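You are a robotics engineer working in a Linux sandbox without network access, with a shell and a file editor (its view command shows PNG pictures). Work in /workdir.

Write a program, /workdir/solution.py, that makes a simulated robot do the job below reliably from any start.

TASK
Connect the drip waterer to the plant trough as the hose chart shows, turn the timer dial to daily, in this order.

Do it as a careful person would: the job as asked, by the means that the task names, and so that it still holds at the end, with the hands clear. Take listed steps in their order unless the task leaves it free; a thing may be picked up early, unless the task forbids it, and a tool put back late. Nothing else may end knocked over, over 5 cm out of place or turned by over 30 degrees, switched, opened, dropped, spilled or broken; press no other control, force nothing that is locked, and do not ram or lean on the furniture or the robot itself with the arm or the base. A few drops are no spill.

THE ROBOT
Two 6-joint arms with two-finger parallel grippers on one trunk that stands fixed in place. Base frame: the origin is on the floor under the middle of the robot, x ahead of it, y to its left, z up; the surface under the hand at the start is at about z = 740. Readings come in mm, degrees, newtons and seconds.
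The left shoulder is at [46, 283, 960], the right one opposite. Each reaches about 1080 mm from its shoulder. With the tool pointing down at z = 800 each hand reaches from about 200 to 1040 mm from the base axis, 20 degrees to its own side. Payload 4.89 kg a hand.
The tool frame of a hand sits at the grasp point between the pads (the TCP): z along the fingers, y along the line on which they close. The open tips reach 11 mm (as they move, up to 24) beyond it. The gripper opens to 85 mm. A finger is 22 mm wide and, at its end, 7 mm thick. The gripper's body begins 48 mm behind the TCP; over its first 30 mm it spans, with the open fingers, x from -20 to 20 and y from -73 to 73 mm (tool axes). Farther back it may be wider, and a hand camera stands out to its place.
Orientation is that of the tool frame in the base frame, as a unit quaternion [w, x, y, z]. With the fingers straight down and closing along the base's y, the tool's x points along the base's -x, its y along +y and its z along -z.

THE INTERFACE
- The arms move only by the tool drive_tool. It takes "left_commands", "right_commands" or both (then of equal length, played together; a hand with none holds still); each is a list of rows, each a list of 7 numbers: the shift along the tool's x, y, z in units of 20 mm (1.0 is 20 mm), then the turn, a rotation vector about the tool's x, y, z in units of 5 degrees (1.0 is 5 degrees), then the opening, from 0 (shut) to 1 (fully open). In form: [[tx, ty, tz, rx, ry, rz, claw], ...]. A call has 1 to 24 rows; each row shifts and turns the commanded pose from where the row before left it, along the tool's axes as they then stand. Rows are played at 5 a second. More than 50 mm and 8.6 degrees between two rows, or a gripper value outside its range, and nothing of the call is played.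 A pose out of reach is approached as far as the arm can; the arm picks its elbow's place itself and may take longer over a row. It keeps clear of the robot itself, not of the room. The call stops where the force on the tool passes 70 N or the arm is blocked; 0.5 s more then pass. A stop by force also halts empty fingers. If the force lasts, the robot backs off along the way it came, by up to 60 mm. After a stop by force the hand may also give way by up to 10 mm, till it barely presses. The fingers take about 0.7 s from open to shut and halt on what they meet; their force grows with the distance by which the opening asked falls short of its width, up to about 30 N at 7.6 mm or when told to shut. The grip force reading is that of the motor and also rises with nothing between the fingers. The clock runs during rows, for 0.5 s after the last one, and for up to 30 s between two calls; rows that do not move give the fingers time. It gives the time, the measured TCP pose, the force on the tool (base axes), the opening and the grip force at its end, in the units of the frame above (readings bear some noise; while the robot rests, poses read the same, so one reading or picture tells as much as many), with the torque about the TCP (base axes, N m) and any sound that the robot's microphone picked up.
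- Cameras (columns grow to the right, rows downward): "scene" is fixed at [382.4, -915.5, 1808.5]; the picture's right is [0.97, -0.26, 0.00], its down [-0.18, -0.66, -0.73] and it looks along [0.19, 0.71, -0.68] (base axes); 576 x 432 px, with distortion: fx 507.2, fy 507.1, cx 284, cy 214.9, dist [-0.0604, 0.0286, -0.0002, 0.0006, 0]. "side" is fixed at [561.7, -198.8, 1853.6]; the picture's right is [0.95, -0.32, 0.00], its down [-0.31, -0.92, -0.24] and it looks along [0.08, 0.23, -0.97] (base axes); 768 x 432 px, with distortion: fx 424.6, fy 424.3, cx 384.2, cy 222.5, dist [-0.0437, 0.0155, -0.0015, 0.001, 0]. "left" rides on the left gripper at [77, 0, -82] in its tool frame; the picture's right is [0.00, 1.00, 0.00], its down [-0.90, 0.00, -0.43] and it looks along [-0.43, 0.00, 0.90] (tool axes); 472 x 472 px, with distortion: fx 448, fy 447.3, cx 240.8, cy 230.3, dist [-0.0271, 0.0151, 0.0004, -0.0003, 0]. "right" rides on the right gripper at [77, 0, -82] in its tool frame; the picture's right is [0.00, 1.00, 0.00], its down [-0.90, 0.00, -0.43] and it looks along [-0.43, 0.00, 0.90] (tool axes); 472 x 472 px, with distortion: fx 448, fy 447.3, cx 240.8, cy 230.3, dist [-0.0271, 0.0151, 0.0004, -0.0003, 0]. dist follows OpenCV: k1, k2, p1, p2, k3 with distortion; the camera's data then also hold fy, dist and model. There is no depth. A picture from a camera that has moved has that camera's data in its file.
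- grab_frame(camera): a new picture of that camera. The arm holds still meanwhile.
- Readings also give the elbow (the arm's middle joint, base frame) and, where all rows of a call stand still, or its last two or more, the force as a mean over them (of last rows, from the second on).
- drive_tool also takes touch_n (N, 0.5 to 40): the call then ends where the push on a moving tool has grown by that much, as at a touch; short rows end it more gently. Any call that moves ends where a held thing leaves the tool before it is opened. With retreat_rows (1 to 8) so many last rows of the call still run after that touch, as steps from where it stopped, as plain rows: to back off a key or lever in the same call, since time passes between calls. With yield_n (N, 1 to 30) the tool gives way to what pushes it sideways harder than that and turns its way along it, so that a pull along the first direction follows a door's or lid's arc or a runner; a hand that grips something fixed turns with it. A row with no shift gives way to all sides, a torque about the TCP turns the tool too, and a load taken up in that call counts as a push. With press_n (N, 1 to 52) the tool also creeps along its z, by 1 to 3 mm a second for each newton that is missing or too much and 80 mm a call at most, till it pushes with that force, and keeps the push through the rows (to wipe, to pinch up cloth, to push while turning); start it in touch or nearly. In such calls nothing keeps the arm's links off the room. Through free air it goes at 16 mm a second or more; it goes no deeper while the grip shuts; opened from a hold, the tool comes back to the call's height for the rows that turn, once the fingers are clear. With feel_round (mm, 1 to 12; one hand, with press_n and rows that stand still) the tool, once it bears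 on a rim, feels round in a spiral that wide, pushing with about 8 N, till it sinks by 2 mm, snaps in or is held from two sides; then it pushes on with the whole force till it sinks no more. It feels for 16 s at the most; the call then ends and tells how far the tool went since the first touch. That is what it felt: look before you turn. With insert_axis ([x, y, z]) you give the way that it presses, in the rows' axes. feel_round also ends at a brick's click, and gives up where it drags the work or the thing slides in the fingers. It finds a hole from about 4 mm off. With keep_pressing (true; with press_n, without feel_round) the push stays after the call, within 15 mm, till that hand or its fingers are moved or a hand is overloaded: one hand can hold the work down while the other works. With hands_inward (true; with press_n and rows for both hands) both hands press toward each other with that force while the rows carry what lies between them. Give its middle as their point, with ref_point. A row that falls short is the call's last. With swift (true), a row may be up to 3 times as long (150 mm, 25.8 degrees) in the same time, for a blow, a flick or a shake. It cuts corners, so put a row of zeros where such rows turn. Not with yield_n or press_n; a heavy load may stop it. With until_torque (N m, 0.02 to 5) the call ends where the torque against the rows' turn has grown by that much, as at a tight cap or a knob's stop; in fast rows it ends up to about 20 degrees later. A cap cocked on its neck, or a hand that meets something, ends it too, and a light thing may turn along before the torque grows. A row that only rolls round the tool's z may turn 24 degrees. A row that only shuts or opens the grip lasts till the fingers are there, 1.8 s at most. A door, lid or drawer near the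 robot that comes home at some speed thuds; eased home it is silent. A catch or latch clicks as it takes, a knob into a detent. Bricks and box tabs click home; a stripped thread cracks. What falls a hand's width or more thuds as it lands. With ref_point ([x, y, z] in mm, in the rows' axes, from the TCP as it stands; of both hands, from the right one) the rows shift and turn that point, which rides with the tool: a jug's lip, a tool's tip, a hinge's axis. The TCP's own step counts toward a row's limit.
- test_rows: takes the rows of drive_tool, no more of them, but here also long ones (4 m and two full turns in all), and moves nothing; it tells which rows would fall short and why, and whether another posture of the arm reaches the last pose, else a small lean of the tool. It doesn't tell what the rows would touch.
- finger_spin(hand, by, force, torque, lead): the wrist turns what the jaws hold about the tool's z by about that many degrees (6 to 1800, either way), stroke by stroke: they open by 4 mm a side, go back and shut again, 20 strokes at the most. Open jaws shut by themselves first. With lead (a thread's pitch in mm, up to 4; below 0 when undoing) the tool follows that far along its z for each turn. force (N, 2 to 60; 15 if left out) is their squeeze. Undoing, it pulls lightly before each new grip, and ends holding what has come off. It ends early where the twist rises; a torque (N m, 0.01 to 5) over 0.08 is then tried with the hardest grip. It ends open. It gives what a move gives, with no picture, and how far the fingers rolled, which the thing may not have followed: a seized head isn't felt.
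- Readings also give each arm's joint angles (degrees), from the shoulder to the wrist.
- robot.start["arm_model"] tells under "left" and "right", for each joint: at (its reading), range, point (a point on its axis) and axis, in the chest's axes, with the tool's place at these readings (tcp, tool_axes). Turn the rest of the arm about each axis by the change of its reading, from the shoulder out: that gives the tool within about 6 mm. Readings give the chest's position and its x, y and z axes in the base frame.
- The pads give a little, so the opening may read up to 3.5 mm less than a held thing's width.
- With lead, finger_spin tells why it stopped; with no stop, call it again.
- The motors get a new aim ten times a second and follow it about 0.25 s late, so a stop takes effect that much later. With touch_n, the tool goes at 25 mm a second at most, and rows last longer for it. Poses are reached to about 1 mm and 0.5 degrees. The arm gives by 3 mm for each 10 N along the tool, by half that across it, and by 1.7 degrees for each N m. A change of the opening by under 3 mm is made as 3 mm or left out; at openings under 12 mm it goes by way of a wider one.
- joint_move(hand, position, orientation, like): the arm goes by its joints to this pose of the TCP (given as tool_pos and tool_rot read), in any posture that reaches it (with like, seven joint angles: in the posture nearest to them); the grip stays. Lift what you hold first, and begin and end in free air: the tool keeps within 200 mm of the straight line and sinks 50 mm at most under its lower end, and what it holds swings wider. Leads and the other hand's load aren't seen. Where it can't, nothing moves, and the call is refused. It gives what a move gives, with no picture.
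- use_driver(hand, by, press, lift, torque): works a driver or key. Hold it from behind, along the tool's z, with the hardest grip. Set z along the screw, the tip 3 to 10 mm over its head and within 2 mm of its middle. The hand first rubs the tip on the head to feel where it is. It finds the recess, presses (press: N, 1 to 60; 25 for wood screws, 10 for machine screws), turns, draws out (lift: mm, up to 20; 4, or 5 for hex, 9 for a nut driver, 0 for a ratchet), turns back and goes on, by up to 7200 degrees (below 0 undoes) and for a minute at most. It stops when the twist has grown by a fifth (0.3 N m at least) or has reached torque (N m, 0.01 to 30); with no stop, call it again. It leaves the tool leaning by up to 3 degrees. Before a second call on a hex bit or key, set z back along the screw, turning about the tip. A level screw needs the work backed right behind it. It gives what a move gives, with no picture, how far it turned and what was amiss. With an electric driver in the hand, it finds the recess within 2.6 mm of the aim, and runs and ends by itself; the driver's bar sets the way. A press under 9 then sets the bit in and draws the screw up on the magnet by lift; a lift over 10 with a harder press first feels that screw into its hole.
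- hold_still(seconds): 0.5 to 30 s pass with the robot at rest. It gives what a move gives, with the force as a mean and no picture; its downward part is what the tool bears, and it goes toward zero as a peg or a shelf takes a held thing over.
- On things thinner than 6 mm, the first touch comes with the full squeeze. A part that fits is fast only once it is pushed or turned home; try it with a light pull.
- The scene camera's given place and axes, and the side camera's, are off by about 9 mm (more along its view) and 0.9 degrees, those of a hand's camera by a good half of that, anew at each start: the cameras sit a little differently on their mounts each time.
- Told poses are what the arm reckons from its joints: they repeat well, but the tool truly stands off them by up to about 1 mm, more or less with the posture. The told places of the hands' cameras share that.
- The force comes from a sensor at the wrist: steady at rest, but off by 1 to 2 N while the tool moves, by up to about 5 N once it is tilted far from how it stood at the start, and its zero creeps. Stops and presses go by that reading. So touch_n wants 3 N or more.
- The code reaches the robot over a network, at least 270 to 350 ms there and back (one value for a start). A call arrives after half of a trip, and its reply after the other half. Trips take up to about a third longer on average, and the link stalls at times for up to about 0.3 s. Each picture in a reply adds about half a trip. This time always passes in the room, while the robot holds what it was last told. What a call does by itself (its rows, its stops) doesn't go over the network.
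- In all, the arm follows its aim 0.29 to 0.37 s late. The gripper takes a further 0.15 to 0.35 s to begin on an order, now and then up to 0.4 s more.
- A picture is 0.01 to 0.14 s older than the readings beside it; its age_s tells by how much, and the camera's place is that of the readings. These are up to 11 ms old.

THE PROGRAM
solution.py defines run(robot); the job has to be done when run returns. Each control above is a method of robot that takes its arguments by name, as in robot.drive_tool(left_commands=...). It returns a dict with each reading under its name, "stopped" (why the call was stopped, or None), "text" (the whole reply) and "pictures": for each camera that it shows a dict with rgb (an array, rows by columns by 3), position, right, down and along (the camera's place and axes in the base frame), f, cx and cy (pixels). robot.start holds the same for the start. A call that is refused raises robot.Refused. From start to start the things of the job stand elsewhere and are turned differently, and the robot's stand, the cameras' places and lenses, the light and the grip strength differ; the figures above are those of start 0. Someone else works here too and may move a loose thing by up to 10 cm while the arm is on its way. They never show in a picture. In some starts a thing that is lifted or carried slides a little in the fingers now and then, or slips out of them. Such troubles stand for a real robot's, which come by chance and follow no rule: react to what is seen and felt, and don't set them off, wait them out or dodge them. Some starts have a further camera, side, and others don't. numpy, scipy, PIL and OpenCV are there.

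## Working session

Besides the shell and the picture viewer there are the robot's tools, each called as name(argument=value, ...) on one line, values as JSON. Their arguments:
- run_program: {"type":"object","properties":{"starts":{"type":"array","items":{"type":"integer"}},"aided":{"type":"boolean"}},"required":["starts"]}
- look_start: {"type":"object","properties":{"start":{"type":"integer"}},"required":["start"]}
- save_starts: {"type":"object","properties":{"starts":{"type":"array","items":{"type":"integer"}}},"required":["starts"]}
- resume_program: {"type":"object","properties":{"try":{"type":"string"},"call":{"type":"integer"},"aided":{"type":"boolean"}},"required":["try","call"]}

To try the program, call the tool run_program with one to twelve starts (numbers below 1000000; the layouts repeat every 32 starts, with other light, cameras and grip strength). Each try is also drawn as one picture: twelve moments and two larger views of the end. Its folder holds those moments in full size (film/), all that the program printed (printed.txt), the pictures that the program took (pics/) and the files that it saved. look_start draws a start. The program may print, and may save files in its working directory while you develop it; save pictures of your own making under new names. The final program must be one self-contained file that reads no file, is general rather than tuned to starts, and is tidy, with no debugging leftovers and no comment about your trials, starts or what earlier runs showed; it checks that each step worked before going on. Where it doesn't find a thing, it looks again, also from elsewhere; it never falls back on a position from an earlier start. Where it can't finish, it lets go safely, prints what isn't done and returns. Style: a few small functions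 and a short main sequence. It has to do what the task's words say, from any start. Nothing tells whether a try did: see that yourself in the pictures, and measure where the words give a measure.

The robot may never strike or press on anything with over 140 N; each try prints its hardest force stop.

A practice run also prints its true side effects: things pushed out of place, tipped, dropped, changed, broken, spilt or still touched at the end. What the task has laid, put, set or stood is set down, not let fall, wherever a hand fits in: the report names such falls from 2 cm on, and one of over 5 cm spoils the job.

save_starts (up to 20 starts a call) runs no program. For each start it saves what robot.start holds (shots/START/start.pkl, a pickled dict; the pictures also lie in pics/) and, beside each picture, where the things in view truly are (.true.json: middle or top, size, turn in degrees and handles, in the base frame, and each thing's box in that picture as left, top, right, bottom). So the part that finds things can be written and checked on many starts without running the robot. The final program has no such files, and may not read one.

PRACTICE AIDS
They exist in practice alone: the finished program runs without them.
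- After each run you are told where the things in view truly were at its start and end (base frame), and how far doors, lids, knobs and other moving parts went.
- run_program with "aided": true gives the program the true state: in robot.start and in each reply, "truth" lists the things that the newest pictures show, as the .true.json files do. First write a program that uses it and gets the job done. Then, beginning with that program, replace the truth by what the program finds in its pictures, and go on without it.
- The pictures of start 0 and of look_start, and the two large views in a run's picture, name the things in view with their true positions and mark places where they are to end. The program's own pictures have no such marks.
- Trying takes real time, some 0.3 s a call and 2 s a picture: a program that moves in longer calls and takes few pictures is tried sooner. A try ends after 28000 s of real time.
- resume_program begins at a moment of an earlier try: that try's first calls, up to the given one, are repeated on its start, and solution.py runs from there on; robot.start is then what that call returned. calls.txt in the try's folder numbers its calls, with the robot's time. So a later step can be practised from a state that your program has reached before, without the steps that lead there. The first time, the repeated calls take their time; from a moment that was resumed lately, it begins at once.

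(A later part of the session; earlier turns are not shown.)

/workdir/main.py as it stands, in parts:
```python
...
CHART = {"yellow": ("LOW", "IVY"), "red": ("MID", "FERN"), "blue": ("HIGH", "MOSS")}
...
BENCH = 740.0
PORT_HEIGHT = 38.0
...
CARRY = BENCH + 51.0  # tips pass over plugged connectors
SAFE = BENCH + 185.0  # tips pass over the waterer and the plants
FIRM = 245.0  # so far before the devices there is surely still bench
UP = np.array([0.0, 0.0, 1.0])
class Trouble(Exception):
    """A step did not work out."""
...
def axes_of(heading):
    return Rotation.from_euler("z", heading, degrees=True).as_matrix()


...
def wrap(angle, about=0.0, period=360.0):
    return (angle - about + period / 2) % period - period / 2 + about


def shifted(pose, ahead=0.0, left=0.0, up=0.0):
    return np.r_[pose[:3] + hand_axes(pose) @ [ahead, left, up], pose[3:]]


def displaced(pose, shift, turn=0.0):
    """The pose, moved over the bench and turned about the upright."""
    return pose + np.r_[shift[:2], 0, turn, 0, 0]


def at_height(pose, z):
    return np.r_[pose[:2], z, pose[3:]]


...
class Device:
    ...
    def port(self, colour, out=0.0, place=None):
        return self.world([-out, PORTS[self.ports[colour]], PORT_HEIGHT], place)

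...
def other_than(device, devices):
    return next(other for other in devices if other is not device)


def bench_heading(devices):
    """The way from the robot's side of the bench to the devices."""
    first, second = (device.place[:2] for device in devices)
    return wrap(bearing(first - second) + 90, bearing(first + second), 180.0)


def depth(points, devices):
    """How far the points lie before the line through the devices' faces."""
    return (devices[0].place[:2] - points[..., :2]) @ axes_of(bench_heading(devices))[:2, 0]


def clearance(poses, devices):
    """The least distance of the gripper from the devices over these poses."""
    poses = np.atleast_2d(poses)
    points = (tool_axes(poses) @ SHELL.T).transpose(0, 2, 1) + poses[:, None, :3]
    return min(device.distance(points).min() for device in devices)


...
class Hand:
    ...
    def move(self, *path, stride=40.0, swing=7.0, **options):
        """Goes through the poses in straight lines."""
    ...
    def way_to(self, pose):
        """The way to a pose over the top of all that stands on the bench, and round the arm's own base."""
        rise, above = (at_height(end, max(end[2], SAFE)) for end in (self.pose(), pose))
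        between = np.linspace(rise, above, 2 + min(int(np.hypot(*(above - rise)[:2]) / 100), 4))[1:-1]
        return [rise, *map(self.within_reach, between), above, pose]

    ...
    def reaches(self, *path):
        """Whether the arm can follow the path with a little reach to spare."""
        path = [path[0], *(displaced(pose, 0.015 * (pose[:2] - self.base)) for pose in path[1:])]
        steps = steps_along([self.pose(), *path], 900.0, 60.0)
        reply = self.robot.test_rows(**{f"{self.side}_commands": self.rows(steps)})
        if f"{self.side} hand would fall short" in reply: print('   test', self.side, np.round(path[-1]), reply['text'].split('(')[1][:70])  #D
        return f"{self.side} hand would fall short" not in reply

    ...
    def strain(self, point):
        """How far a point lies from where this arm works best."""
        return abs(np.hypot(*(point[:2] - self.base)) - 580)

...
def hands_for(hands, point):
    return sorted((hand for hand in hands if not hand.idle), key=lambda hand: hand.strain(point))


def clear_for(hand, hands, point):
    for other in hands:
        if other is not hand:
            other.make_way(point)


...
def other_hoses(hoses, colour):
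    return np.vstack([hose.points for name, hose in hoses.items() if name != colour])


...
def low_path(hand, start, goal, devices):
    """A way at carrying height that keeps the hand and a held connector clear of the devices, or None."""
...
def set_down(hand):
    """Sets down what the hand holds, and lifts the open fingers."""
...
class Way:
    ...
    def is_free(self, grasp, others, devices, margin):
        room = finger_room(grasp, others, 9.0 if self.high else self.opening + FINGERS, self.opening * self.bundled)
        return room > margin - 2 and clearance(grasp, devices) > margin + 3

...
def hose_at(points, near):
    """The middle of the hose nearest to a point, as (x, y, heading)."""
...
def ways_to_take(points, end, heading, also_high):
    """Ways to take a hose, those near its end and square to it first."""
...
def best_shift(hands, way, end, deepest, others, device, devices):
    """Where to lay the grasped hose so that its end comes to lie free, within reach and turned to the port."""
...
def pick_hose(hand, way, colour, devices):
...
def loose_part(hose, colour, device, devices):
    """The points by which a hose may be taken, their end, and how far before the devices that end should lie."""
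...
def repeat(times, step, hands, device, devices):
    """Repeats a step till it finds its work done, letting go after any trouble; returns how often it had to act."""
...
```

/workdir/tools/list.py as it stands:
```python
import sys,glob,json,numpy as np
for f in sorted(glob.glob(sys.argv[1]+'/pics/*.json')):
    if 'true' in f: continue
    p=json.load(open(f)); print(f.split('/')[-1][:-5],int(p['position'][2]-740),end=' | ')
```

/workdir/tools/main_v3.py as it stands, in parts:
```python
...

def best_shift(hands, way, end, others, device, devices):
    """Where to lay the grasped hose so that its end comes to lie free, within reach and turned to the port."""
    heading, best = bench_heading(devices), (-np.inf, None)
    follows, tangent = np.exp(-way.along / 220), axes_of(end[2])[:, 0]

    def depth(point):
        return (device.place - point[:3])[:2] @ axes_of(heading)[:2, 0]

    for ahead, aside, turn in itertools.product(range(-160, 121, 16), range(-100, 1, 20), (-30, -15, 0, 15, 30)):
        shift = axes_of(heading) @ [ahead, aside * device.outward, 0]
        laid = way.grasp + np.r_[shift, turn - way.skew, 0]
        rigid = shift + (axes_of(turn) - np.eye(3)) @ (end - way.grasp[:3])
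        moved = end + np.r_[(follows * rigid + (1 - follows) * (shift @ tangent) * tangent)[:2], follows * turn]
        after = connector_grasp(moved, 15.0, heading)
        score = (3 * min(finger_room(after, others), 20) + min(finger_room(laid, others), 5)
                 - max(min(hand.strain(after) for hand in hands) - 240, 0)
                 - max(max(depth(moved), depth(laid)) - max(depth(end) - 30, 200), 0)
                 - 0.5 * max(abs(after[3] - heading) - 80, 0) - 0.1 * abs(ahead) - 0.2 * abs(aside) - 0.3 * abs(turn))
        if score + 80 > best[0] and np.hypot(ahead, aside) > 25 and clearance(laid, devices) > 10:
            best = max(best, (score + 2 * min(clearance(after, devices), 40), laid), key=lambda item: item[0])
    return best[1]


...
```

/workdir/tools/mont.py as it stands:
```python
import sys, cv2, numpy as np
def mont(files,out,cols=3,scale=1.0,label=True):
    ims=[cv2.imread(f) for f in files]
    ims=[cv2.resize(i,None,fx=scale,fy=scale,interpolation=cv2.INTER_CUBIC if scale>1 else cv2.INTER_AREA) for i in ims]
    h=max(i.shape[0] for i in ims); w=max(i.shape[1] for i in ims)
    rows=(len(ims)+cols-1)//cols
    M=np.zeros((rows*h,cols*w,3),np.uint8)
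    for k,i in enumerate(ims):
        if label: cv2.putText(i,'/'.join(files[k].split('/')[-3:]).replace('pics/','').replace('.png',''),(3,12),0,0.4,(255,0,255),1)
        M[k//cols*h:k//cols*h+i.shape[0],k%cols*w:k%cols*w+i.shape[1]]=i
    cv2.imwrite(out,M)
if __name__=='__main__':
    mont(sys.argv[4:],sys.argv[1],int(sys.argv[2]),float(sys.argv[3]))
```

```bash
cd /workdir && sed -n 830,1250p main.py
```

```text
def let_go(hands, devices):
    """Frees both hands safely, as far as that can be done."""
    for hand in hands:
        for step in (lambda: put_back(hand, devices), lambda: set_down(hand)):
            try:
                step()
            except (Trouble, hand.robot.Refused) as trouble:
                print(f"While letting go: {trouble}.")


# ---------------------------------------------------------------- plugging

def before_port(device, colour, out, tilt, roll):
    return pose_at(device.port(colour, out), device.place[2], tilt, roll)


def approaches(device, colour, devices):
    """Poses from which to aim at a port, the plainest first. They lean away where the other device stands close."""
    poses, lacks = [], []
    for roll, tilt, (out, up) in itertools.product((0, 20, 30, 42), (15, 25, 9), ((90, 13), (58, 0))):
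        poses.append(shifted(before_port(device, colour, out, tilt, -roll * device.outward), up=up))
        home = shifted(poses[-1], out - 17, up=-up - 3.5)
        beside = clearance(np.linspace(poses[-1], home, 6), [other_than(device, devices)])
        lacks.append(max(12 - beside, 3 * (3 - clearance(home, [device])), 0))
    return [pose for pose, lack in zip(poses, lacks) if lack < min(lacks) + 1][:8]


def plan_plug(hands, hoses, colour, device, devices):
    """The hand, grasp and approach with which this hose's loose end can be plugged in as it lies, or None."""
    end = hoses[colour].end
    if end is None:
        return None
    for hand, goal in itertools.product(hands_for(hands, (end + device.place) / 2), approaches(device, colour, devices)):
        grasp = connector_grasp(end, goal[4], device.place[2])
        room, gap = finger_room(grasp, other_hoses(hoses, colour)), clearance(grasp, devices)
        if hand is hands_for(hands, (end + device.place) / 2)[0] and np.all(goal == approaches(device, colour, devices)[0]): print('   plan', colour, hand.side, grasp.round(), 'room', round(room, 1), 'gap', round(gap, 1))  #D
        path = room > 1 and gap > 8 and hand.strain(grasp) < 450 and low_path(hand, grasp, goal, devices)
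        if path:
            clear_for(hand, hands, grasp)
            home = before_port(device, colour, -5.0, *goal[4:])
            if hand.reaches(*hand.way_to(shifted(grasp, 10, up=-5)), *path, home, shifted(home, -40, up=150)):
                print('   PLUG', colour, hand.side, 'goal', device.local(goal[:3]).round(), goal[4:])  #D
                return hand, grasp, goal
    return None


def pick_connector(hand, grasp, colour, devices):
    """Takes a connector after a close look at it; returns how it sits in the fingers."""
    view, mask, others = look_closely(hand, grasp, colour, devices)
    ends = [connector_grasp(end, grasp[4], grasp[3]) for end in find_connectors(view, mask)]
    ends = [end for end in ends if np.hypot(*(end - grasp)[:2]) < 20 and abs(end[3] - grasp[3]) < 25]
    if not ends or finger_room(ends[0], others) < -1 or clearance(ends[0], devices) < 4:
        raise Trouble(f"the {colour} connector does not lie free where it was seen")
    print('   close look', (ends[0] - grasp).round(1), 'room', round(finger_room(ends[0], others), 1))  #D
    pinch(hand, ends[0], 2 * RADIUS)
    pose = hand.pose()
    return np.array([2.0 + (ends[0] - pose)[:3] @ axes_of(pose[3])[:, 0], 0, BENCH + RADIUS - pose[2], 0])


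def draw_out(hands, colour, device, devices):
    """Takes a connector that hangs in its port without having clicked; returns the hand and the seat in it."""
    grasp = shifted(before_port(device, colour, 22.0, *approaches(device, colour, devices)[0][4:]), up=-3.5)
    hand = hands_for(hands, grasp)[0]
    clear_for(hand, hands, grasp)
    hand.opening = NARROW
    hand.go(shifted(grasp, up=25))
    hand.sink(grasp)
    close_on(hand, 2 * RADIUS)
    hand.origin = before_port(device, colour, 130.0, grasp[4], 0.0)
    hand.move(shifted(grasp, -30), stride=4.0)
    return hand, np.array([5.0, 0, 3.5, 0])


def aim(hand, seat, colour, device, roll, gap, pitch=0.0):
    """Looks at the port and the held connector, and brings its nose to this gap before the hole."""
    view, pose = hand.look(), hand.pose()
    seat = held_connector(view, pose, colour, seat)
    pixel = find_hole(view, device, colour, 9.0 if gap > 10 else 6.0)
    if pixel is None:
        raise Trouble(f"the {device.ports[colour]} port is not where it was seen")
    device.place[:2] += (view.cast(pixel, BENCH + PORT_HEIGHT)[0] - device.port(colour))[:2]
    tilt = pose[4] - seat[3] + pitch
    if not 6 < tilt < 38 or seat[0] < -2.5:
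        raise Trouble(f"the {colour} connector has slid too far in the fingers")
    offset = Rotation.from_euler("y", seat[3] - pitch, degrees=True).apply(seat[:3])
    nose = offset + NOSE_TIP * np.array([np.cos(np.radians(pitch)), 0, np.sin(np.radians(pitch))])
    hand.move(shifted(before_port(device, colour, gap, tilt, roll), *-nose), stride=12.0, swing=4.0)
    return np.r_[offset[0], 0, offset[2], pitch]


def push_home(hand, seat, colour, device):
    """Pushes the nose into the hole till it clicks; where it jams, draws back and tries another pitch."""
    roll = hand.pose()[5]
    seat = aim(hand, seat, colour, device, roll, 16.0)
    for pitch, force in ((0, 19), (0, 21), (2, 22), (-2, 22), (0, 24)):
        seat = aim(hand, seat, colour, device, roll, 3.0, pitch)
        start = hand.pose()
        hand.drive(hand.rows(steps_along([start, shifted(start, 21)], 1.2, 7.0)), touch_n=force)
        went = (hand.pose() - start)[:3] @ axes_of(start[3])[:, 0]
        print('   PUSH', colour, device.name, pitch, force, 'tilt', start[4:].round(1), 'went', round(went, 1), hand.reading.get('heard'), ((hand.pose() - start)[:3] @ axes_of(start[3])).round(1), hand['wrist_force'])  #D
        if "heard" in hand.reading and went > 11 and hand.holds():
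            device.clicked.add(colour)
            hand.grip(NARROW)
            return hand.move(shifted(hand.pose(), -15, up=45), stride=15.0)
        hand.move(shifted(start, -13), stride=4.0)
    raise Trouble(f"the {colour} connector did not click into the {device.name}")


def plug(hand, grasp, goal, colour, device, devices):
    seat = pick_connector(hand, grasp, colour, devices)
    carry(hand, goal, devices)
    hand.move(goal, stride=5.0, touch_n=9)
    push_home(hand, seat, colour, device)


# ---------------------------------------------------------------- freeing an end that can't be grasped

@dataclass
class Way:
    """A way to take a hose."""
    grasp: np.ndarray
    along: float  # from the hose's end
    skew: float  # of the fingers against the hose
    opening: float
    high: bool = False  # by the upper half of its connector, above a hose that lies beside it
    bundled: bool = False  # together with a hose that lies beside it

    def is_free(self, grasp, others, devices, margin):
        room = finger_room(grasp, others, 9.0 if self.high else self.opening + FINGERS, self.opening * self.bundled)
        return room > margin - 2 and clearance(grasp, devices) > margin + 3

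    def cost(self, heading):
        return (self.along + 50 * self.high + 220 * self.bundled + 1.2 * abs(self.skew) + 0.3 * self.grasp[4]
                + 0.05 * abs(self.grasp[3] - heading))


def hose_at(points, near):
    """The middle of the hose nearest to a point, as (x, y, heading)."""
    tree = cKDTree(points)
    middle = points[tree.query(np.r_[near[:2], points[0, 2]])[1]]
    for _ in range(2):
        piece = points[tree.query_ball_point(middle, 12.0)]
        middle = piece.mean(0)
    return np.r_[middle[:2], bearing(np.linalg.svd(piece - middle, full_matrices=False)[2][0])]


def ways_to_take(points, end, heading, also_high):
    """Ways to take a hose, those near its end and square to it first."""
    distance = np.hypot(*(points - end)[:, :2].T)
    ways = [Way(grasp_pose(end + [0, 0, turn], 0, heading), 0, 0, 22.0, True) for turn in (0, 180) if also_high]
    for along in [0, *range(40, 400, 12)]:
        ring = points[np.abs(distance - along) < 3]
        if len(ring) < 5:
            continue
        place = hose_at(points, ring[np.argmin(np.abs(ring - np.median(ring, axis=0)).sum(1))]) if along else end
        width = 2 * (HOSE_RADIUS if along else RADIUS)
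        for skew, turn, tilt in itertools.product((0, 25, -25, 45, -45), (0, 180), (0, 25)):
            opening = 22 * abs(np.tan(np.radians(skew))) + width / np.cos(np.radians(skew)) + 10
            ways.append(Way(grasp_pose(place + [0, 0, turn + skew], tilt, heading), along, skew, opening))
        ways += [Way(grasp_pose(place + [0, 0, turn], 0, heading), along, 0, 42.0, bundled=True)
                 for turn in (0, 180) if along]
    ways = [way for way in ways if way.opening < 45 and abs(way.grasp[3] - heading) < 140]
    return sorted(ways, key=lambda way: way.cost(heading))


def best_shift(hands, way, end, deepest, others, device, devices):
    """Where to lay the grasped hose so that its end comes to lie free, within reach and turned to the port."""
    heading, best = bench_heading(devices), (-np.inf, None)
    follows, tangent = np.exp(-way.along / 220), axes_of(end[2])[:, 0]
    for ahead, aside, turn in itertools.product(range(-160, 177, 16), range(-100, 1, 20), (-30, -15, 0, 15, 30)):
        shift = axes_of(heading) @ [ahead, aside * device.outward, 0]
        laid = displaced(way.grasp, shift, turn - way.skew)
        rigid = shift + (axes_of(turn) - np.eye(3)) @ (end - way.grasp[:3])
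        moved = end + np.r_[(follows * rigid + (1 - follows) * (shift @ tangent) * tangent)[:2], follows * turn]
        after = connector_grasp(moved, 15.0, heading)
        score = (3 * min(finger_room(after, others), 20) + min(finger_room(laid, others), 5)
                 - max(min(hand.strain(after) for hand in hands) - 240, 0)
                 - max(depth(moved, devices) - deepest, depth(laid, devices) - deepest, 0)
                 - 0.5 * max(abs(after[3] - heading) - 80, 0) - 0.1 * abs(ahead) - 0.2 * abs(aside) - 0.3 * abs(turn))
        if score + 80 > best[0] and np.hypot(ahead, aside) > 25 and clearance(laid, devices) > 10:
            best = max(best, (score + 2 * min(clearance(after, devices), 40), laid), key=lambda item: item[0])
    return best[1]


def pick_hose(hand, way, colour, devices):
    view, mask, others = look_closely(hand, way.grasp, colour, devices, way.opening)
    points = hose_points(view, mask)
    if len(points) < 100:
        raise Trouble(f"the {colour} hose is not where it was seen")
    place = hose_at(points, way.grasp)
    seen = np.r_[place[:2], way.grasp[2:]]
    print('   close hose', (seen - way.grasp).round(1), wrap(place[2] + way.skew - seen[3], 0, 180).round(), finger_room(seen, others, way.opening + FINGERS).round(1), clearance(seen, devices).round(1))  #D
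    if (np.hypot(*(seen - way.grasp)[:2]) > 15 or abs(wrap(place[2] + way.skew - seen[3], 0, 180)) > 25
            or not way.is_free(seen, others, devices, 0)):
        raise Trouble(f"the {colour} hose does not lie free where it was seen")
    if not way.high:
        return pinch(hand, seen, 2 * HOSE_RADIUS)
    hand.move(shifted(seen, up=22), stride=15.0)
    got = hand.sink(shifted(seen, up=7))
    print('   high: got to', round(got - BENCH, 1))  #D
    return close_on(hand, 2 * RADIUS)


def loose_part(hose, colour, device, devices):
    """The points by which a hose may be taken, their end, and how far before the devices that end should lie."""
    points, other = hose.points, other_than(device, devices)
    if colour in other.clicked:
        points = points[np.hypot(*(points - other.port(colour))[:, :2].T) > 160]
    beyond = (depth(points, devices) > FIRM) & (hose.end is None)
    if (~beyond).sum() < 100:
        raise Trouble(f"the {colour} hose was not found")
    if hose.end is not None:
        return points, hose.end, max(depth(hose.end, devices) - 30, 200)
    hangs = beyond.sum() > 60  # its end may have slid over the bench's edge
    onward = bench_heading(devices) + (135 if hangs else 90) * device.outward
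    points = points[~beyond]
    end = hose_at(points, points[np.argmax(points @ axes_of(onward)[:, 0])])
    return points, np.r_[end[:2], wrap(end[2], onward, 180.0)], 0 if hangs else 200


def free_end(hands, hoses, colour, device, devices):
    """Takes a hose at or near its end and lays that end where it can be grasped for plugging."""
    points, end, deepest = loose_part(hoses[colour], colour, device, devices)
    others, skipped = other_hoses(hoses, colour), 2 * (device.misses[colour] - 1)
    ends_near = sum(hose.end is not None and np.hypot(*(hose.end - end)[:2]) < 36 for hose in hoses.values())
    also_high = hoses[colour].end is not None and ends_near == 1 and device.tries[colour] % 2 == 1
    ways = ways_to_take(points, end, bench_heading(devices), also_high)
    for way in itertools.islice((way for way in ways if way.is_free(way.grasp, others, devices, 3)), skipped, skipped + 12):
        laid = best_shift(hands, way, end, deepest, others, device, devices)
        for hand in hands_for(hands, way.grasp):
            path = laid is not None and hand.strain(way.grasp) < 420 and low_path(hand, way.grasp, laid, devices)
            if not path:
                continue
            clear_for(hand, hands, way.grasp)
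            if hand.reaches(*hand.way_to(shifted(way.grasp, up=-5)), *path, laid, shifted(laid, up=150)):
                print('   SHIFT', colour, hand.side, way.grasp.round(), way.along, way.skew, 'high' * way.high, 'bundled' * way.bundled, laid.round(), 'end', end.round(), deepest)  #D
                pick_hose(hand, way, colour, devices)
                carry(hand, laid, devices)
                return set_down(hand)
    raise Trouble(f"the {colour} hose can't be taken anywhere")


# ---------------------------------------------------------------- the job

def urgency(hose, colour, device, devices):
    """Low for the hose that should go in first; under 55, the others have to wait for it.

    A hose's first end goes early if it lies close before the ports, where plugged hoses would cover it. With
    its second end in, a hose bulges toward the bench's edge, so the one that lies farthest out goes first."""
    if abs(approaches(device, colour, devices)[0][5]) > 25:  # the leaning hand needs the next port empty
        return -500.0
    if hose.end is None:
        return 300.0
    if colour in other_than(device, devices).clicked:
        outer = np.abs(device.local(hose.points)[:, 1] * device.outward - 60) < 60
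        return -depth(hose.points[outer] if outer.any() else hose.end, devices).mean()
    local = device.local(np.r_[hose.end[:2], BENCH])[:2]
    half = max(PORTS[name] for name in device.ports.values()) + 40
    return max(box_distance(local, [(-150, 0), (-half, half)]), 0) - local[0] / 3


def next_step(hands, hoses, device, devices):
    """The hose to work on next, and the plan for plugging it in if there is one."""
    ranks = {colour: urgency(hoses[colour], colour, device, devices) for colour in set(CHART) - device.clicked}
    waiting = sorted(ranks, key=lambda colour: ranks[colour] + 60 * max(device.tries[colour] - 2, 0))
    print('   order', {c: round(ranks[c]) for c in waiting})  #D
    for colour in waiting:
        plan = device.misses[colour] % 4 < 2 and plan_plug(hands, hoses, colour, device, devices)
        if plan:
            return colour, plan
        if ranks[colour] < 55 and device.tries[colour] < 3:
            break
    return waiting[0], None


def connect_next(hands, hoses, device, devices):
    """Plugs in one loose end, or else lays one where it can be grasped."""
    for colour in set(CHART) - device.clicked:
        if hoses[colour].in_port:
            return push_home(*draw_out(hands, colour, device, devices), colour, device)
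    colour, plan = next_step(hands, hoses, device, devices)
    device.tries[colour] += 1
    device.misses[colour] += 1
    if plan:
        plug(*plan, colour, device, devices)
    else:
        free_end(hands, hoses, colour, device, devices)
    device.misses[colour] = 0


def connect(hands, device, devices):
    """Looks at a device's ports and, unless all three hoses are in, takes the next step; true if they are."""
    print('SURVEY', device.name, device.clicked, max(h.reading['clock'] for h in hands))  #D
    hoses = survey(hands, device, devices)
    if len(device.clicked) == len(CHART):
        return True
    connect_next(hands, hoses, device, devices)
    return False


def set_dial(hands, waterer, devices, wanted=90.0):
    """Looks at the dial and, unless its mark points to DAILY, turns it there by its bar; true if it does."""
    view = look_down(hands, waterer.world(DIAL + [-45, -20, 0]), waterer.place[2], -15.0, 400.0)
    relocate(hands, view, waterer, devices)
    top, setting = dial_setting(view, waterer)
    if abs(setting - wanted) < 6:
        return True
    for hand, turn in itertools.product(hands_for(hands, top), (90, -90)):
        grasp = pose_at(top - 11 * UP, waterer.place[2] + turn - setting)
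        turned = displaced(grasp, np.zeros(2), setting - wanted)
        clear_for(hand, hands, top)
        if hand.reaches(*hand.way_to(grasp), turned, shifted(turned, up=50)):
            hand.opening = NARROW + 5
            hand.go(grasp)
            close_on(hand, 10.0)
            hand.move(turned, swing=5.0)
            print('   turned', hand['wrist_force'], hand['ft_torque'])  #D
            hand.grip(NARROW + 5)
            set_down(hand)
            return False
    raise Trouble("the dial is out of reach")


def repeat(times, step, hands, device, devices):
    """Repeats a step till it finds its work done, letting go after any trouble; returns how often it had to act."""
    for count in range(times):
        try:
            if step(hands, device, devices):
                return count
        except (Trouble, hands[0].robot.Refused) as trouble:
            print(f"Trying again: {trouble}.")
            let_go(hands, devices)
    raise Trouble(f"the work on the {device.name} did not come off")


def run(robot):
    np.set_printoptions(precision=2, suppress=True, linewidth=200)  #D
    hands = [Hand(robot, "left"), Hand(robot, "right")]
    devices = waterer, trough = make_devices()
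    undone = "the hoses are not connected and the timer is not set"
    try:
        find_devices(robot, hands, devices)
        for hand in hands:
            prepare(hand, hands, devices)
        for turn, device in enumerate(devices * 3):
            if repeat(24, connect, hands, device, devices) == 0 and turn > 0:
                break
        undone = "the timer is not at daily"
        repeat(6, set_dial, hands, waterer, devices)
        print("Done: the three hoses are connected and the timer is at daily.")
    except (Trouble, robot.Refused) as trouble:
        print(f"Not done: {undone}, as {trouble}.")
    let_go(hands, devices)
```

```bash
cd /workdir && cat tools/log.sh; tools/log.sh runs/019_start25 200 | head -120; python3 tools/list.py runs/019_start25 | head -60; cat /tmp/body.py
```

```text
#!/bin/bash
# condensed log
grep -v -e 'stopped in row .*changed by as much' -e '^   hole' -e '^   held' -e in_port -e '^   connector' "$1/printed.txt" | sed -e "s/; the commanded pose is now the measured one//" -e "s/'stopped in row 3 ([a-z]* hand): it sank and bears again, or is held from two sides'/SANK/" -e "s/the [a-z]* tool went since the first touch/went/" | cut -c1-${2:-190}
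SURVEY trough {'red', 'blue'} 452.6
   locate trough [ 509.  -506.3   -1.4    1. ] moved [ 0.   1.3 -0.2] 1.0 435
   test left [ 304. -300. 1078.  -11.  -15.    0.] row 6: the arm would meet the other arm; short by 47.0 mm and 1.0 degr
   order {'yellow': 300}
   SHIFT yellow left [ 320. -214.  740.   68.    0.    0.] 100 0   [ 421. -193.  740.   98.    0.    0.] end [ 299. -318. -108.] 0
   close hose [-0.1 -0.6  0.   0.   0.   0. ] -17.0 14.8 122.9
   pinch: touched 0.1
SURVEY trough {'red', 'blue'} 511.1
   locate trough [ 509.3 -506.3   -1.4    0.9] moved [0.2 0.  0. ] 1.0 434
   test left [ 305. -300. 1078.  -11.  -15.    0.] row 6: the arm would meet the other arm; short by 47.0 mm and 1.0 degr
   order {'yellow': 300}
   SHIFT yellow left [ 344. -252.  740.   57.    0.    0.] 52 0   [ 430. -228.  740.   87.    0.    0.] end [ 308. -291. -142.] 0
   close hose [ 2.  -1.9  0.   0.   0.   0. ] -0.0 4.3 106.2
   pinch: touched 0.4
SURVEY trough {'red', 'blue'} 573.7
   locate trough [ 509.2 -506.4   -1.4    1. ] moved [-0.1 -0.1 -0. ] 1.0 437
   test left [ 304. -300. 1078.  -11.  -15.    0.] row 6: the arm would meet the other arm; short by 51.0 mm and 1.0 degr
   order {'yellow': 300}
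   SHIFT yellow left [ 367. -193.  740.   69.    0.    0.] 124 0   [ 406. -160.  740.   84.    0.    0.] end [ 305. -301. -129.] 0
   close hose [ 0.6 -0.8  0.   0.   0.   0. ] 1.0 11.4 75.0
   pinch: touched 0.4
SURVEY trough {'red', 'blue'} 635.5
   locate trough [ 509.7 -507.    -1.3   -0.3] moved [ 0.5 -0.6  0.1] 0.99 431
   test left [ 304. -300. 1078.  -11.  -15.    0.] row 6: the arm would meet the other arm; short by 52.0 mm and 1.0 degr
   order {'yellow': 300}
   SHIFT yellow left [ 369. -192.  740.   67.    0.    0.] 100 0   [ 405. -179.  740.   97.    0.    0.] end [ 312. -274. -147.] 0
   close hose [ 1.7 -1.3  0.   0.   0.   0. ] 0.0 16.5 72.6
   pinch: touched 0.5
SURVEY trough {'red', 'blue'} 695.9
   locate trough [ 509.5 -507.1   -1.3   -0.2] moved [-0.2 -0.1  0. ] 1.0 434
   test left [ 304. -300. 1078.  -11.  -15.    0.] row 6: the arm would meet the other arm; short by 53.0 mm and 1.0 degr
   order {'yellow': 300}
   SHIFT yellow left [ 365. -203.  740.   64.    0.    0.] 88 0   [ 432. -195.  740.   94.    0.    0.] end [ 311. -272. -143.] 0
   close hose [ 2.1 -1.8  0.   0.   0.   0. ] -2.0 6.8 79.2
   pinch: touched 0.4
SURVEY trough {'red', 'blue'} 757.2
   locate trough [ 509.6 -506.8   -1.3    0.3] moved [ 0.2  0.3 -0. ] 1.0 433
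   test left [ 304. -300. 1078.  -11.  -15.    0.] row 6: the arm would meet the other arm; short by 54.0 mm and 1.0 degr
   order {'yellow': 300}
   SHIFT yellow left [ 379. -200.  740.   67.    0.    0.] 100 0   [ 414. -187.  740.   97.    0.    0.] end [ 311. -273. -143.] 0
   close hose [ 0.9 -0.6  0.   0.   0.   0. ] 1.0 13.4 66.5
   pinch: touched 0.2
SURVEY trough {'red', 'blue'} 817.2
   locate trough [ 509.  -506.3   -1.4    0.9] moved [-0.7  0.5 -0. ] 1.0 433
   test left [ 304. -300. 1078.  -11.  -15.    0.] row 6: the arm would meet the other arm; short by 52.0 mm and 1.0 degr
   order {'yellow': 300}
   SHIFT yellow left [ 379. -199.  740.   66.    0.    0.] 100 0   [ 430. -189.  740.   96.    0.    0.] end [ 311. -271. -141.] 0
   close hose [ 0.9 -0.9  0.   0.   0.   0. ] 1.0 14.9 66.2
   pinch: touched 0.4
SURVEY trough {'red', 'blue'} 878.4
   locate trough [ 509.4 -506.9   -1.4   -0.2] moved [ 0.4 -0.6  0. ] 1.0 436
   test left [ 304. -300. 1078.  -11.  -15.    0.] row 6: the arm would meet the other arm; short by 47.0 mm and 1.0 degr
   order {'yellow': 300}
   SHIFT yellow left [ 384. -201.  740.   66.    0.    0.] 100 0   [ 435. -191.  740.   96.    0.    0.] end [ 312. -269. -146.] 0
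   close hose [ 1.  -0.9  0.   0.   0.   0. ] -0.0 12.0 62.9
   pinch: touched 0.4
Traceback (most recent call last):
  File "solution.py", line 1200, in run
    repeat(8, connect, hands, trough, devices)
    ~~~~~~^^^^^^^^^^^^^^^^^^^^^^^^^^^^^^^^^^^^
  File "solution.py", line 1164, in repeat
    raise Trouble(f"the work on the {device.name} did not come off")
<run_path>.Trouble: the work on the trough did not come off
244_right 459 | 247_right 459 | 252_right 457 | 258_left 165 | 271_right 457 | 274_right 458 | 279_right 457 | 285_left 166 | 298_right 458 | 301_right 458 | 306_right 458 | 312_left 166 | 325_right 457 | 328_right 458 | 333_right 458 | 339_left 167 | 352_right 458 | 355_right 458 | 360_right 457 | 365_left 167 | 378_right 457 | 381_right 457 | 386_right 457 | 392_left 165 | 405_right 458 | 408_right 457 | 413_right 458 | 418_left 166 | 431_right 457 | 434_right 458 | 439_right 456 | 444_left 166 |     waterer.clicked = set(CHART); trough.clicked = {'red', 'blue'}
    repeat(8, connect, hands, trough, devices)
    repeat(8, connect, hands, waterer, devices)
```

```bash
cd /workdir && P=runs/019_start25/pics && python3 tools/mont.py view/a.png 3 1.0 $P/244_right.png $P/247_right.png $P/252_right.png $P/431_right.png $P/434_right.png $P/439_right.png; ls runs/019_start25/film
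```

```text
00_0s.png
01_42s.png
02_66s.png
03_108s.png
04_167s.png
05_216s.png
06_306s.png
07_381s.png
08_538s.png
09_742s.png
10_826s.png
11_940s.png
```

View /workdir/view/a.png

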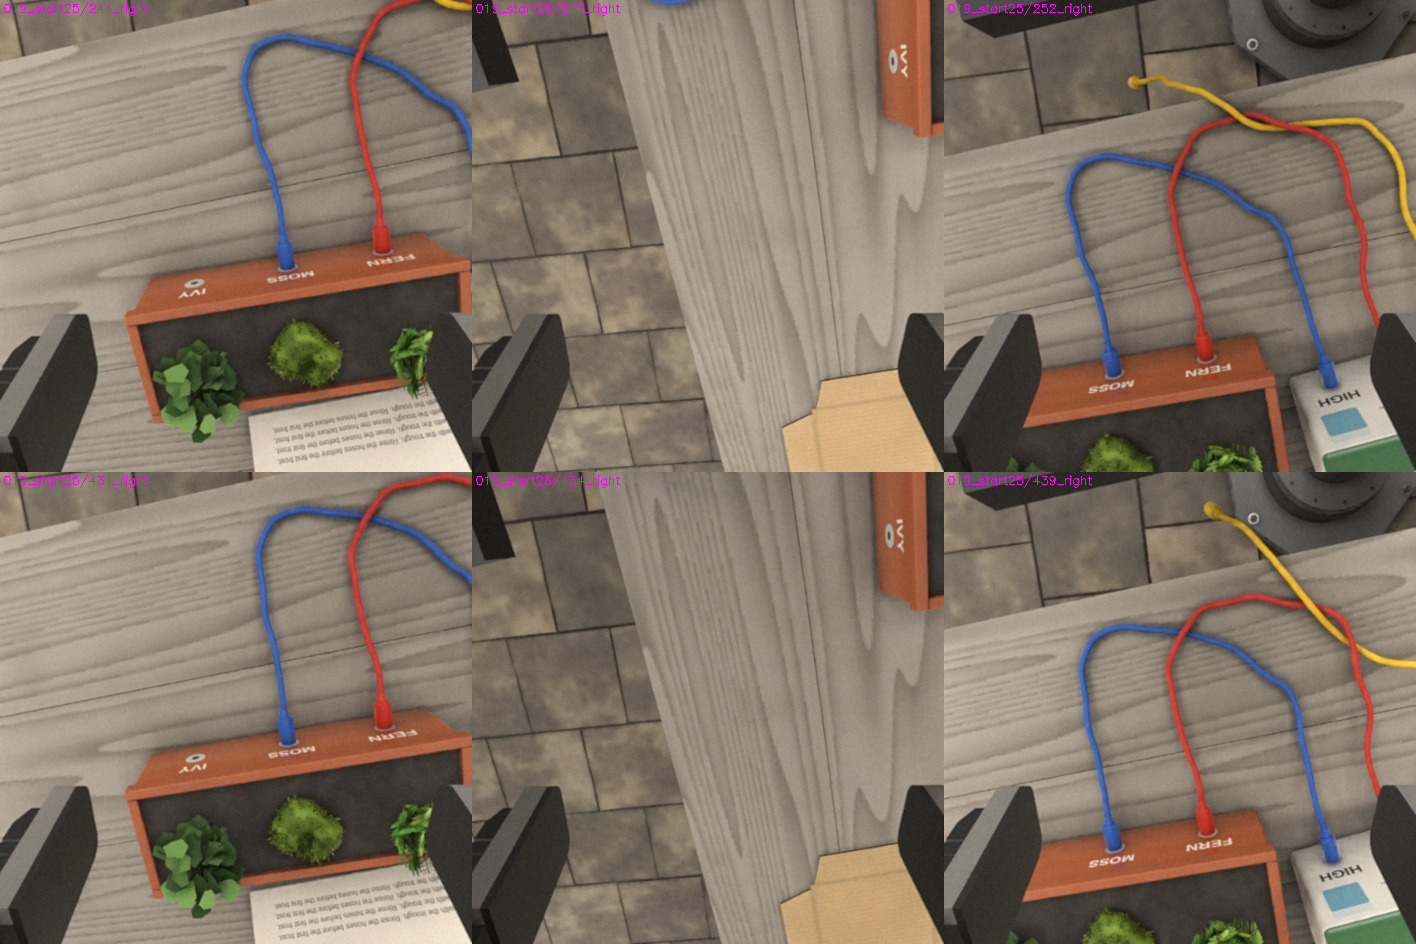

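View /workdir/runs/019_start25/film.png

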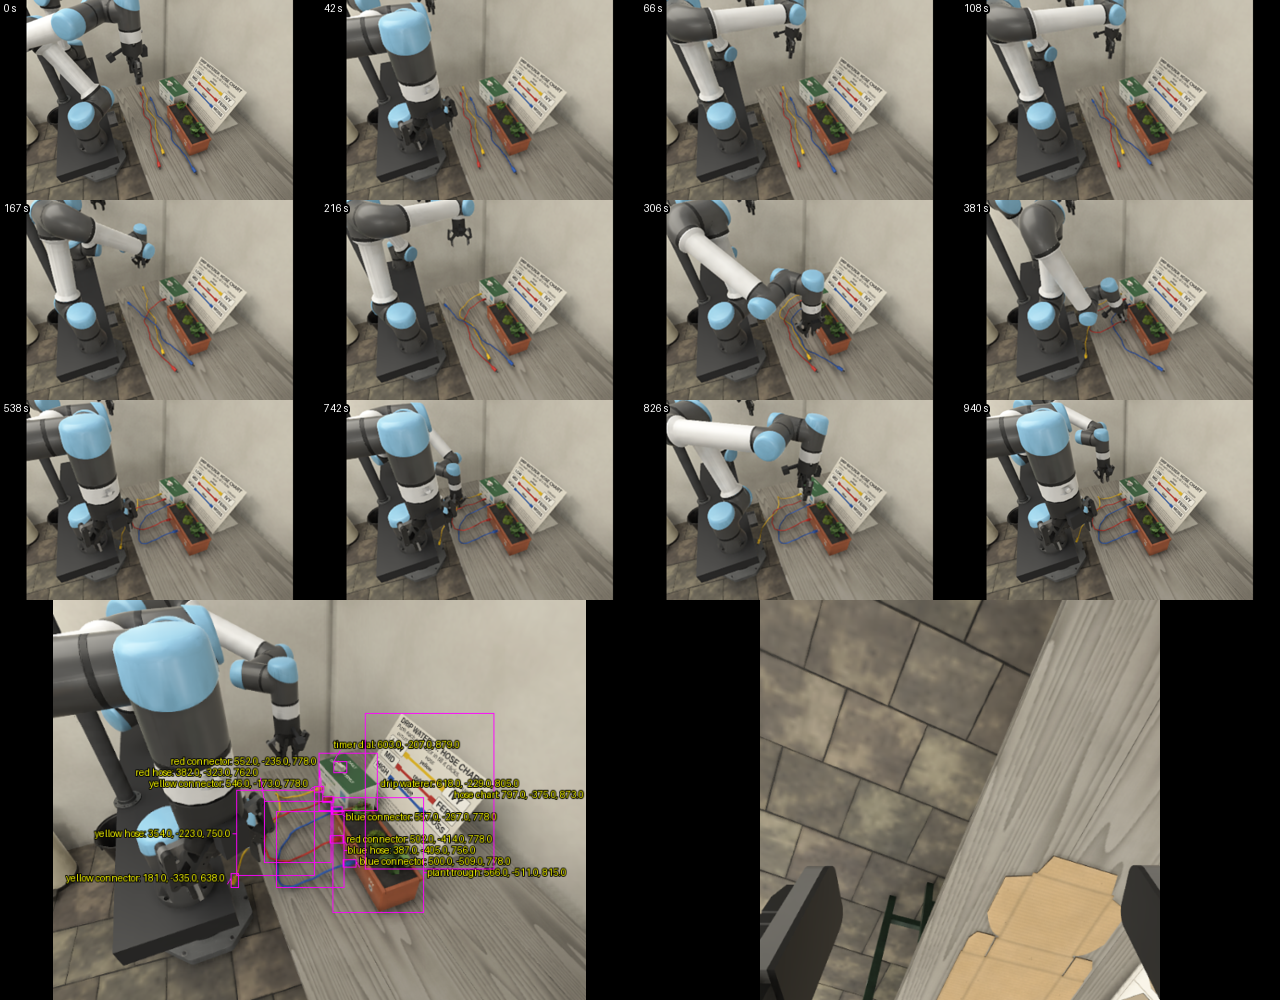

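```bash
cd /workdir && cp main.py tools/main_v4.py && cat tools/mkresume.py && python3 - <<'EOF'
s=open('main.py').read()
old=s[s.index('def loose_part('):s.index('# ---------------------------------------------------------------- the job')]
new='''def loose_part(hose, colour, device, devices):
    """The points by which a hose may be taken, their end, and whether the hose goes on over the bench's edge."""
    points, other = hose.points, other_than(device, devices)
    if colour in other.clicked:
        points = points[np.hypot(*(points - other.port(colour))[:, :2].T) > 160]
    beyond = (depth(points, devices) > FIRM) & (hose.end is None)
    if (~beyond).sum() < 100:
        raise Trouble(f"the {colour} hose was not found")
    if hose.end is not None:
        return points, hose.end, False
    hangs = beyond.sum() > 60
    onward = bench_heading(devices) + (135 if hangs else 90) * device.outward
    points = points[~beyond]
    end = hose_at(points, points[np.argmax(points @ axes_of(onward)[:, 0])])
    return points, np.r_[end[:2], wrap(end[2], onward, 180.0)], hangs


def swing_in(way, end, device, devices):
    """The path that lifts a hanging hose, as far as a plugged end allows, and turns it along the devices."""
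    heading, out = bench_heading(devices), max(depth(way.grasp, devices), 150)
    turn = wrap(heading + 70 * device.outward - wrap(way.grasp[3] - way.skew, end[2], 180.0))
    laid = displaced(way.grasp, (out - 120) * axes_of(heading)[:, 0], turn)
    top = at_height(laid, BENCH + PORT_HEIGHT + np.sqrt(out ** 2 - 120 ** 2))
    return [at_height(way.grasp, CARRY), np.r_[top[:3], way.grasp[3:]], top, at_height(laid, CARRY)]


def free_end(hands, hoses, colour, device, devices):
    """Takes a hose at or near its end and lays that end where it can be grasped for plugging."""
    points, end, hangs = loose_part(hoses[colour], colour, device, devices)
    others, skipped = other_hoses(hoses, colour), 2 * (device.misses[colour] - 1)
    ends_near = sum(hose.end is not None and np.hypot(*(hose.end - end)[:2]) < 36 for hose in hoses.values())
    also_high = hoses[colour].end is not None and ends_near == 1 and device.tries[colour] % 2 == 1
    ways = ways_to_take(points, end, bench_heading(devices), also_high)
    for way in itertools.islice((way for way in ways if way.is_free(way.grasp, others, devices, 3)), skipped, skipped + 12):
        swing = hangs and swing_in(way, end, device, devices)
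        laid = swing[-1] if hangs else best_shift(hands, way, end, others, device, devices)
        for hand in hands_for(hands, way.grasp):
            path = laid is not None and hand.strain(way.grasp) < 420 and (swing or low_path(hand, way.grasp, laid, devices))
            if not path or clearance(laid, devices) < 10:
                continue
            clear_for(hand, hands, way.grasp)
            if hand.reaches(*hand.way_to(shifted(way.grasp, up=-5)), *path, laid, shifted(laid, up=150)):
                print('   SHIFT', colour, hand.side, way.grasp.round(), way.along, way.skew, 'high' * way.high, 'bundled' * way.bundled, laid.round(), 'end', end.round(), hangs)  #D
                pick_hose(hand, way, colour, devices)
                hand.move(*path, stride=12.0, swing=5.0, touch_n=9)
                return set_down(hand)
    raise Trouble(f"the {colour} hose can't be taken anywhere")


'''
s=s.replace(old,new)
s=s.replace("def best_shift(hands, way, end, deepest, others, device, devices):","def best_shift(hands, way, end, others, device, devices):")
s=s.replace("    follows, tangent = np.exp(-way.along / 220), axes_of(end[2])[:, 0]\n","    follows, tangent, deepest = np.exp(-way.along / 220), axes_of(end[2])[:, 0], max(depth(end, devices) - 30, 200)\n")
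s=s.replace("FIRM = 245.0","FIRM = 280.0")
open('main.py','w').write(s)
EOF
cat > /tmp/body.py <<'EOF'
    waterer.clicked = set(CHART); trough.clicked = {'red', 'blue'}
    try:
        repeat(5, connect, hands, trough, devices)
    except Trouble as t:
        print(t)
EOF
python3 tools/mkresume.py runs/018_start25 /tmp/body.py; tail -22 solution.py
```

```text
"""usage: mkresume.py RUN [body-file]: solution.py that goes on from a moment of RUN with its calibration"""
import sys,re,pickle,numpy as np
run=sys.argv[1]; txt=open(f'/workdir/runs/{run}/printed.txt').read()
cal={m[0]:[float(x) for x in m[1].split()] for m in re.findall(r'CALIB (\w+) \[([^\]]*)\]',txt)}
body=open(sys.argv[2]).read() if len(sys.argv)>2 else '''
    for device in (waterer, trough, waterer):
        repeat(24, connect, hands, device, devices)
    repeat(6, set_dial, hands, waterer, devices)
'''
am=pickle.load(open('/workdir/shots/0/start.pkl','rb'))
src=open('/workdir/main.py').read()+f'''

def run(robot):
    np.set_printoptions(precision=2, suppress=True, linewidth=200)
    hands = []
    reading = robot.hold_still(seconds=0.5)
    for side, cal in {cal!r}.items():
        hand = Hand.__new__(Hand); hand.robot, hand.side, hand.reading = robot, side, reading
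        hand.base = np.array([60.0, 420.0 if side == 'left' else -420.0]); hand.mount = np.array(cal[:6])
        hand.heading = 0.0; hand.heading = hand.pose()[3]; hand.opening = float(min(hand['grip_width'], 85)); hand.origin = hand.pose(); hand.idle = False
        if hand['grip_force'] > 8: hand.opening = 0.0
        hands.append(hand)
    devices = waterer, trough = make_devices()
    waterer.place, trough.place = np.array({cal['left'][6:]}), np.array({cal['right'][6:]}); trough.outward = -1.0
'''+body
open('/workdir/solution.py','w').write(src)
        repeat(6, set_dial, hands, waterer, devices)
        print("Done: the three hoses are connected and the timer is at daily.")
    except (Trouble, robot.Refused) as trouble:
        print(f"Not done: {undone}, as {trouble}.")
    let_go(hands, devices)


def run(robot):
    np.set_printoptions(precision=2, suppress=True, linewidth=200)
    hands = []
    reading = robot.hold_still(seconds=0.5)
    for side, cal in {'left': [-3.29, -6.13, -6.86, -0.03, -0.13, -0.0, 562.49, -234.93, 5.09], 'right': [-3.64, 1.74, 2.81, 0.44, 0.35, -0.2, 509.03, -507.58, -1.24]}.items():
        hand = Hand.__new__(Hand); hand.robot, hand.side, hand.reading = robot, side, reading
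        hand.base = np.array([60.0, 420.0 if side == 'left' else -420.0]); hand.mount = np.array(cal[:6])
        hand.heading = 0.0; hand.heading = hand.pose()[3]; hand.opening = float(min(hand['grip_width'], 85)); hand.origin = hand.pose(); hand.idle = False
        if hand['grip_force'] > 8: hand.opening = 0.0
        hands.append(hand)
    devices = waterer, trough = make_devices()
    waterer.place, trough.place = np.array([562.49, -234.93, 5.09]), np.array([509.03, -507.58, -1.24]); trough.outward = -1.0
    waterer.clicked = set(CHART); trough.clicked = {'red', 'blue'}
    repeat(8, connect, hands, trough, devices)
    repeat(8, connect, hands, waterer, devices)Traceback (most recent call last):
  File "/workdir/tools/mkresume.py", line 3, in <module>
    run=sys.argv[1]; txt=open(f'/workdir/runs/{run}/printed.txt').read()
                         ~~~~^^^^^^^^^^^^^^^^^^^^^^^^^^^^^^^^^^^^
FileNotFoundError: [Errno 2] No such file or directory: '/workdir/runs/runs/018_start25/printed.txt'
```

```bash
cd /workdir && python3 tools/mkresume.py 018_start25 /tmp/body.py; tail -6 solution.py; python3 -m py_compile solution.py
```

```text
    waterer.place, trough.place = np.array([562.49, -234.93, 5.09]), np.array([509.03, -507.58, -1.24]); trough.outward = -1.0
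    waterer.clicked = set(CHART); trough.clicked = {'red', 'blue'}
    try:
        repeat(5, connect, hands, trough, devices)
    except Trouble as t:
        print(t)
```

resume_program(try="018_start25", call=200)

```text
start 25: the program ran to its end; ended at 674 s after 117 calls; force stops 0; side effects: none; picture: runs/020_start25/film.png
truly, at the start (base frame, mm): yellow hose middle [430.0, -302.0, 744.0]; yellow connector middle [472.0, -16.0, 747.0], turned -19.0 degrees; yellow connector middle [389.0, -587.0, 747.0], turned -16.0 degrees; red hose middle [386.0, -361.0, 744.0]; red connector middle [431.0, -76.0, 747.0], turned -13.0 degrees; red connector middle [342.0, -646.0, 747.0], turned -16.0 degrees; blue hose middle [480.0, -449.0, 744.0]; blue connector middle [481.0, -161.0, 747.0], turned -12.0 degrees; blue connector middle [489.0, -737.0, 747.0], turned -9.0 degrees; timer dial middle [603.0, -207.0, 879.0], turned to 0.0 degrees (shut 0.0, open 180.0)
truly, at the end (base frame, mm): yellow hose middle [420.0, -389.0, 766.0]; yellow connector middle [546.0, -174.0, 778.0], turned -176.0 degrees; yellow connector middle [498.0, -604.0, 778.0], turned 151.0 degrees; red hose middle [385.0, -313.0, 757.0]; red connector middle [552.0, -235.0, 778.0], turned -96.0 degrees; red connector middle [502.0, -414.0, 777.0], turned 7.0 degrees; blue hose middle [387.0, -405.0, 756.0]; blue connector middle [557.0, -297.0, 778.0], turned 98.0 degrees; blue connector middle [500.0, -509.0, 778.0], turned 77.0 degrees; timer dial middle [603.0, -207.0, 879.0], turned to -0.0 degrees (shut 0.0, open 180.0); plant trough middle [567.0, -511.0, 815.0], turned -91.0 degrees; hose chart middle [797.0, -375.0, 873.0], turned -89.0 degrees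; drip waterer middle [618.0, -229.0, 805.0], turned -85.0 degrees
truly, parts that move: timer dial turns from 0 (shut) to 180 (open) degrees: 0 at the start, 0 to 0 on the way, -0 at the end
rm would meet the other arm; short by 121.0 mm and 5.0 deg
   test right [ 412. -404.  941.   74.   25.    0.] row 5: the arm would meet the robot's body; short by 112.0 mm and 12.0
   test left [ 412. -416.  941.  -56.   25.    0.] row 6: the arm would meet the other arm; short by 91.0 mm and 10.0 deg
   test right [ 412. -404.  941.  -56.   25.    0.] row 6: the arm would meet the robot's body; short by 90.0 mm and 0.0 d
   test left [ 412. -416.  941.  124.   25.    0.] row 5: the arm would meet the other arm; short by 142.0 mm and 13.0 de
   test right [ 412. -404.  941.  124.   25.    0.] row 5: the arm would meet the robot's body; short by 68.0 mm and 12.0 
   test left [ 412. -416.  941. -106.   25.    0.] row 6: the arm would meet the other arm; short by 31.0 mm and 5.0 degr
   SHIFT yellow right [ 252. -373.  745. -134.   25.    0.] 0 -25   [ 407. -404.  791. -106.   25.    0.] end [ 252. -373. -109.] True
   close hose [ 6.2 10.4  0.   0.   0.   0. ] -9.0 -0.2 118.4
   pinch: touched -1.6
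   held width 4.8
SURVEY trough {'blue', 'red'} 607.4
   locate trough [ 509.  -506.3   -1.4    1. ] moved [-0.3  0.  -0. ] 1.0 441
   in_port yellow True 0.0
   in_port red True 0.89
   in_port blue True 0.84
   connector [ 394.  -587.4   97.3] 0.71 0.77
   connector [ 398.5 -602.6  -70.9] 1.0 0.91
   order {'yellow': -110}
   plan yellow right [ 394. -591.  743.   97.   15.    0.] room 69.1 gap 35.6
   PLUG yellow right goal [-90. -95.  51.] [15. -0.]
   connector [ 397.1 -600.9  -68.9] 0.88 0.97
Trying again: the yellow connector does not lie free where it was seen.
SURVEY trough {'blue', 'red'} 628.6
   locate trough [ 509.6 -506.6   -1.4    0.6] moved [ 0.6 -0.4  0. ] 1.0 434
   in_port yellow True 0.0
   in_port red True 0.88
   in_port blue True 0.84
   connector [ 398.6 -602.5  -69.2] 1.0 0.98
   order {'yellow': -110}
   plan yellow right [ 397. -599.  743.  -69.   15.    0.] room 73.1 gap 41.4
   PLUG yellow right goal [-90. -95.  51.] [15. -0.]
   connector [ 397.9 -601.6  -68.8] 0.88 0.93
   close look [-0.7  0.9  0.   0.4  0.   0. ] room 100.0
   pinch: touched -0.8
   held width 14.8
   held yellow expected [1.9 0.  4.3 0. ] seat [ 5.4  1.2  4.4 -6.8] 0.95 0.35 0.95
   hole IVY 0.99 0.2 [-0.4  0. ]
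   held yellow expected [4.8 0.  5.  0. ] seat [ 4.6  1.4  4.9 -0.2] 0.87 0.38 0.95
   hole IVY 0.97 0.22 [-0.4 -0.4]
   PUSH yellow trough 0 19 tilt [22.1 -0.1] went 17.8 snap [17.8  0.1 -0.5] [-10.9   1.9  -1. ]
the work on the trough did not come off
```

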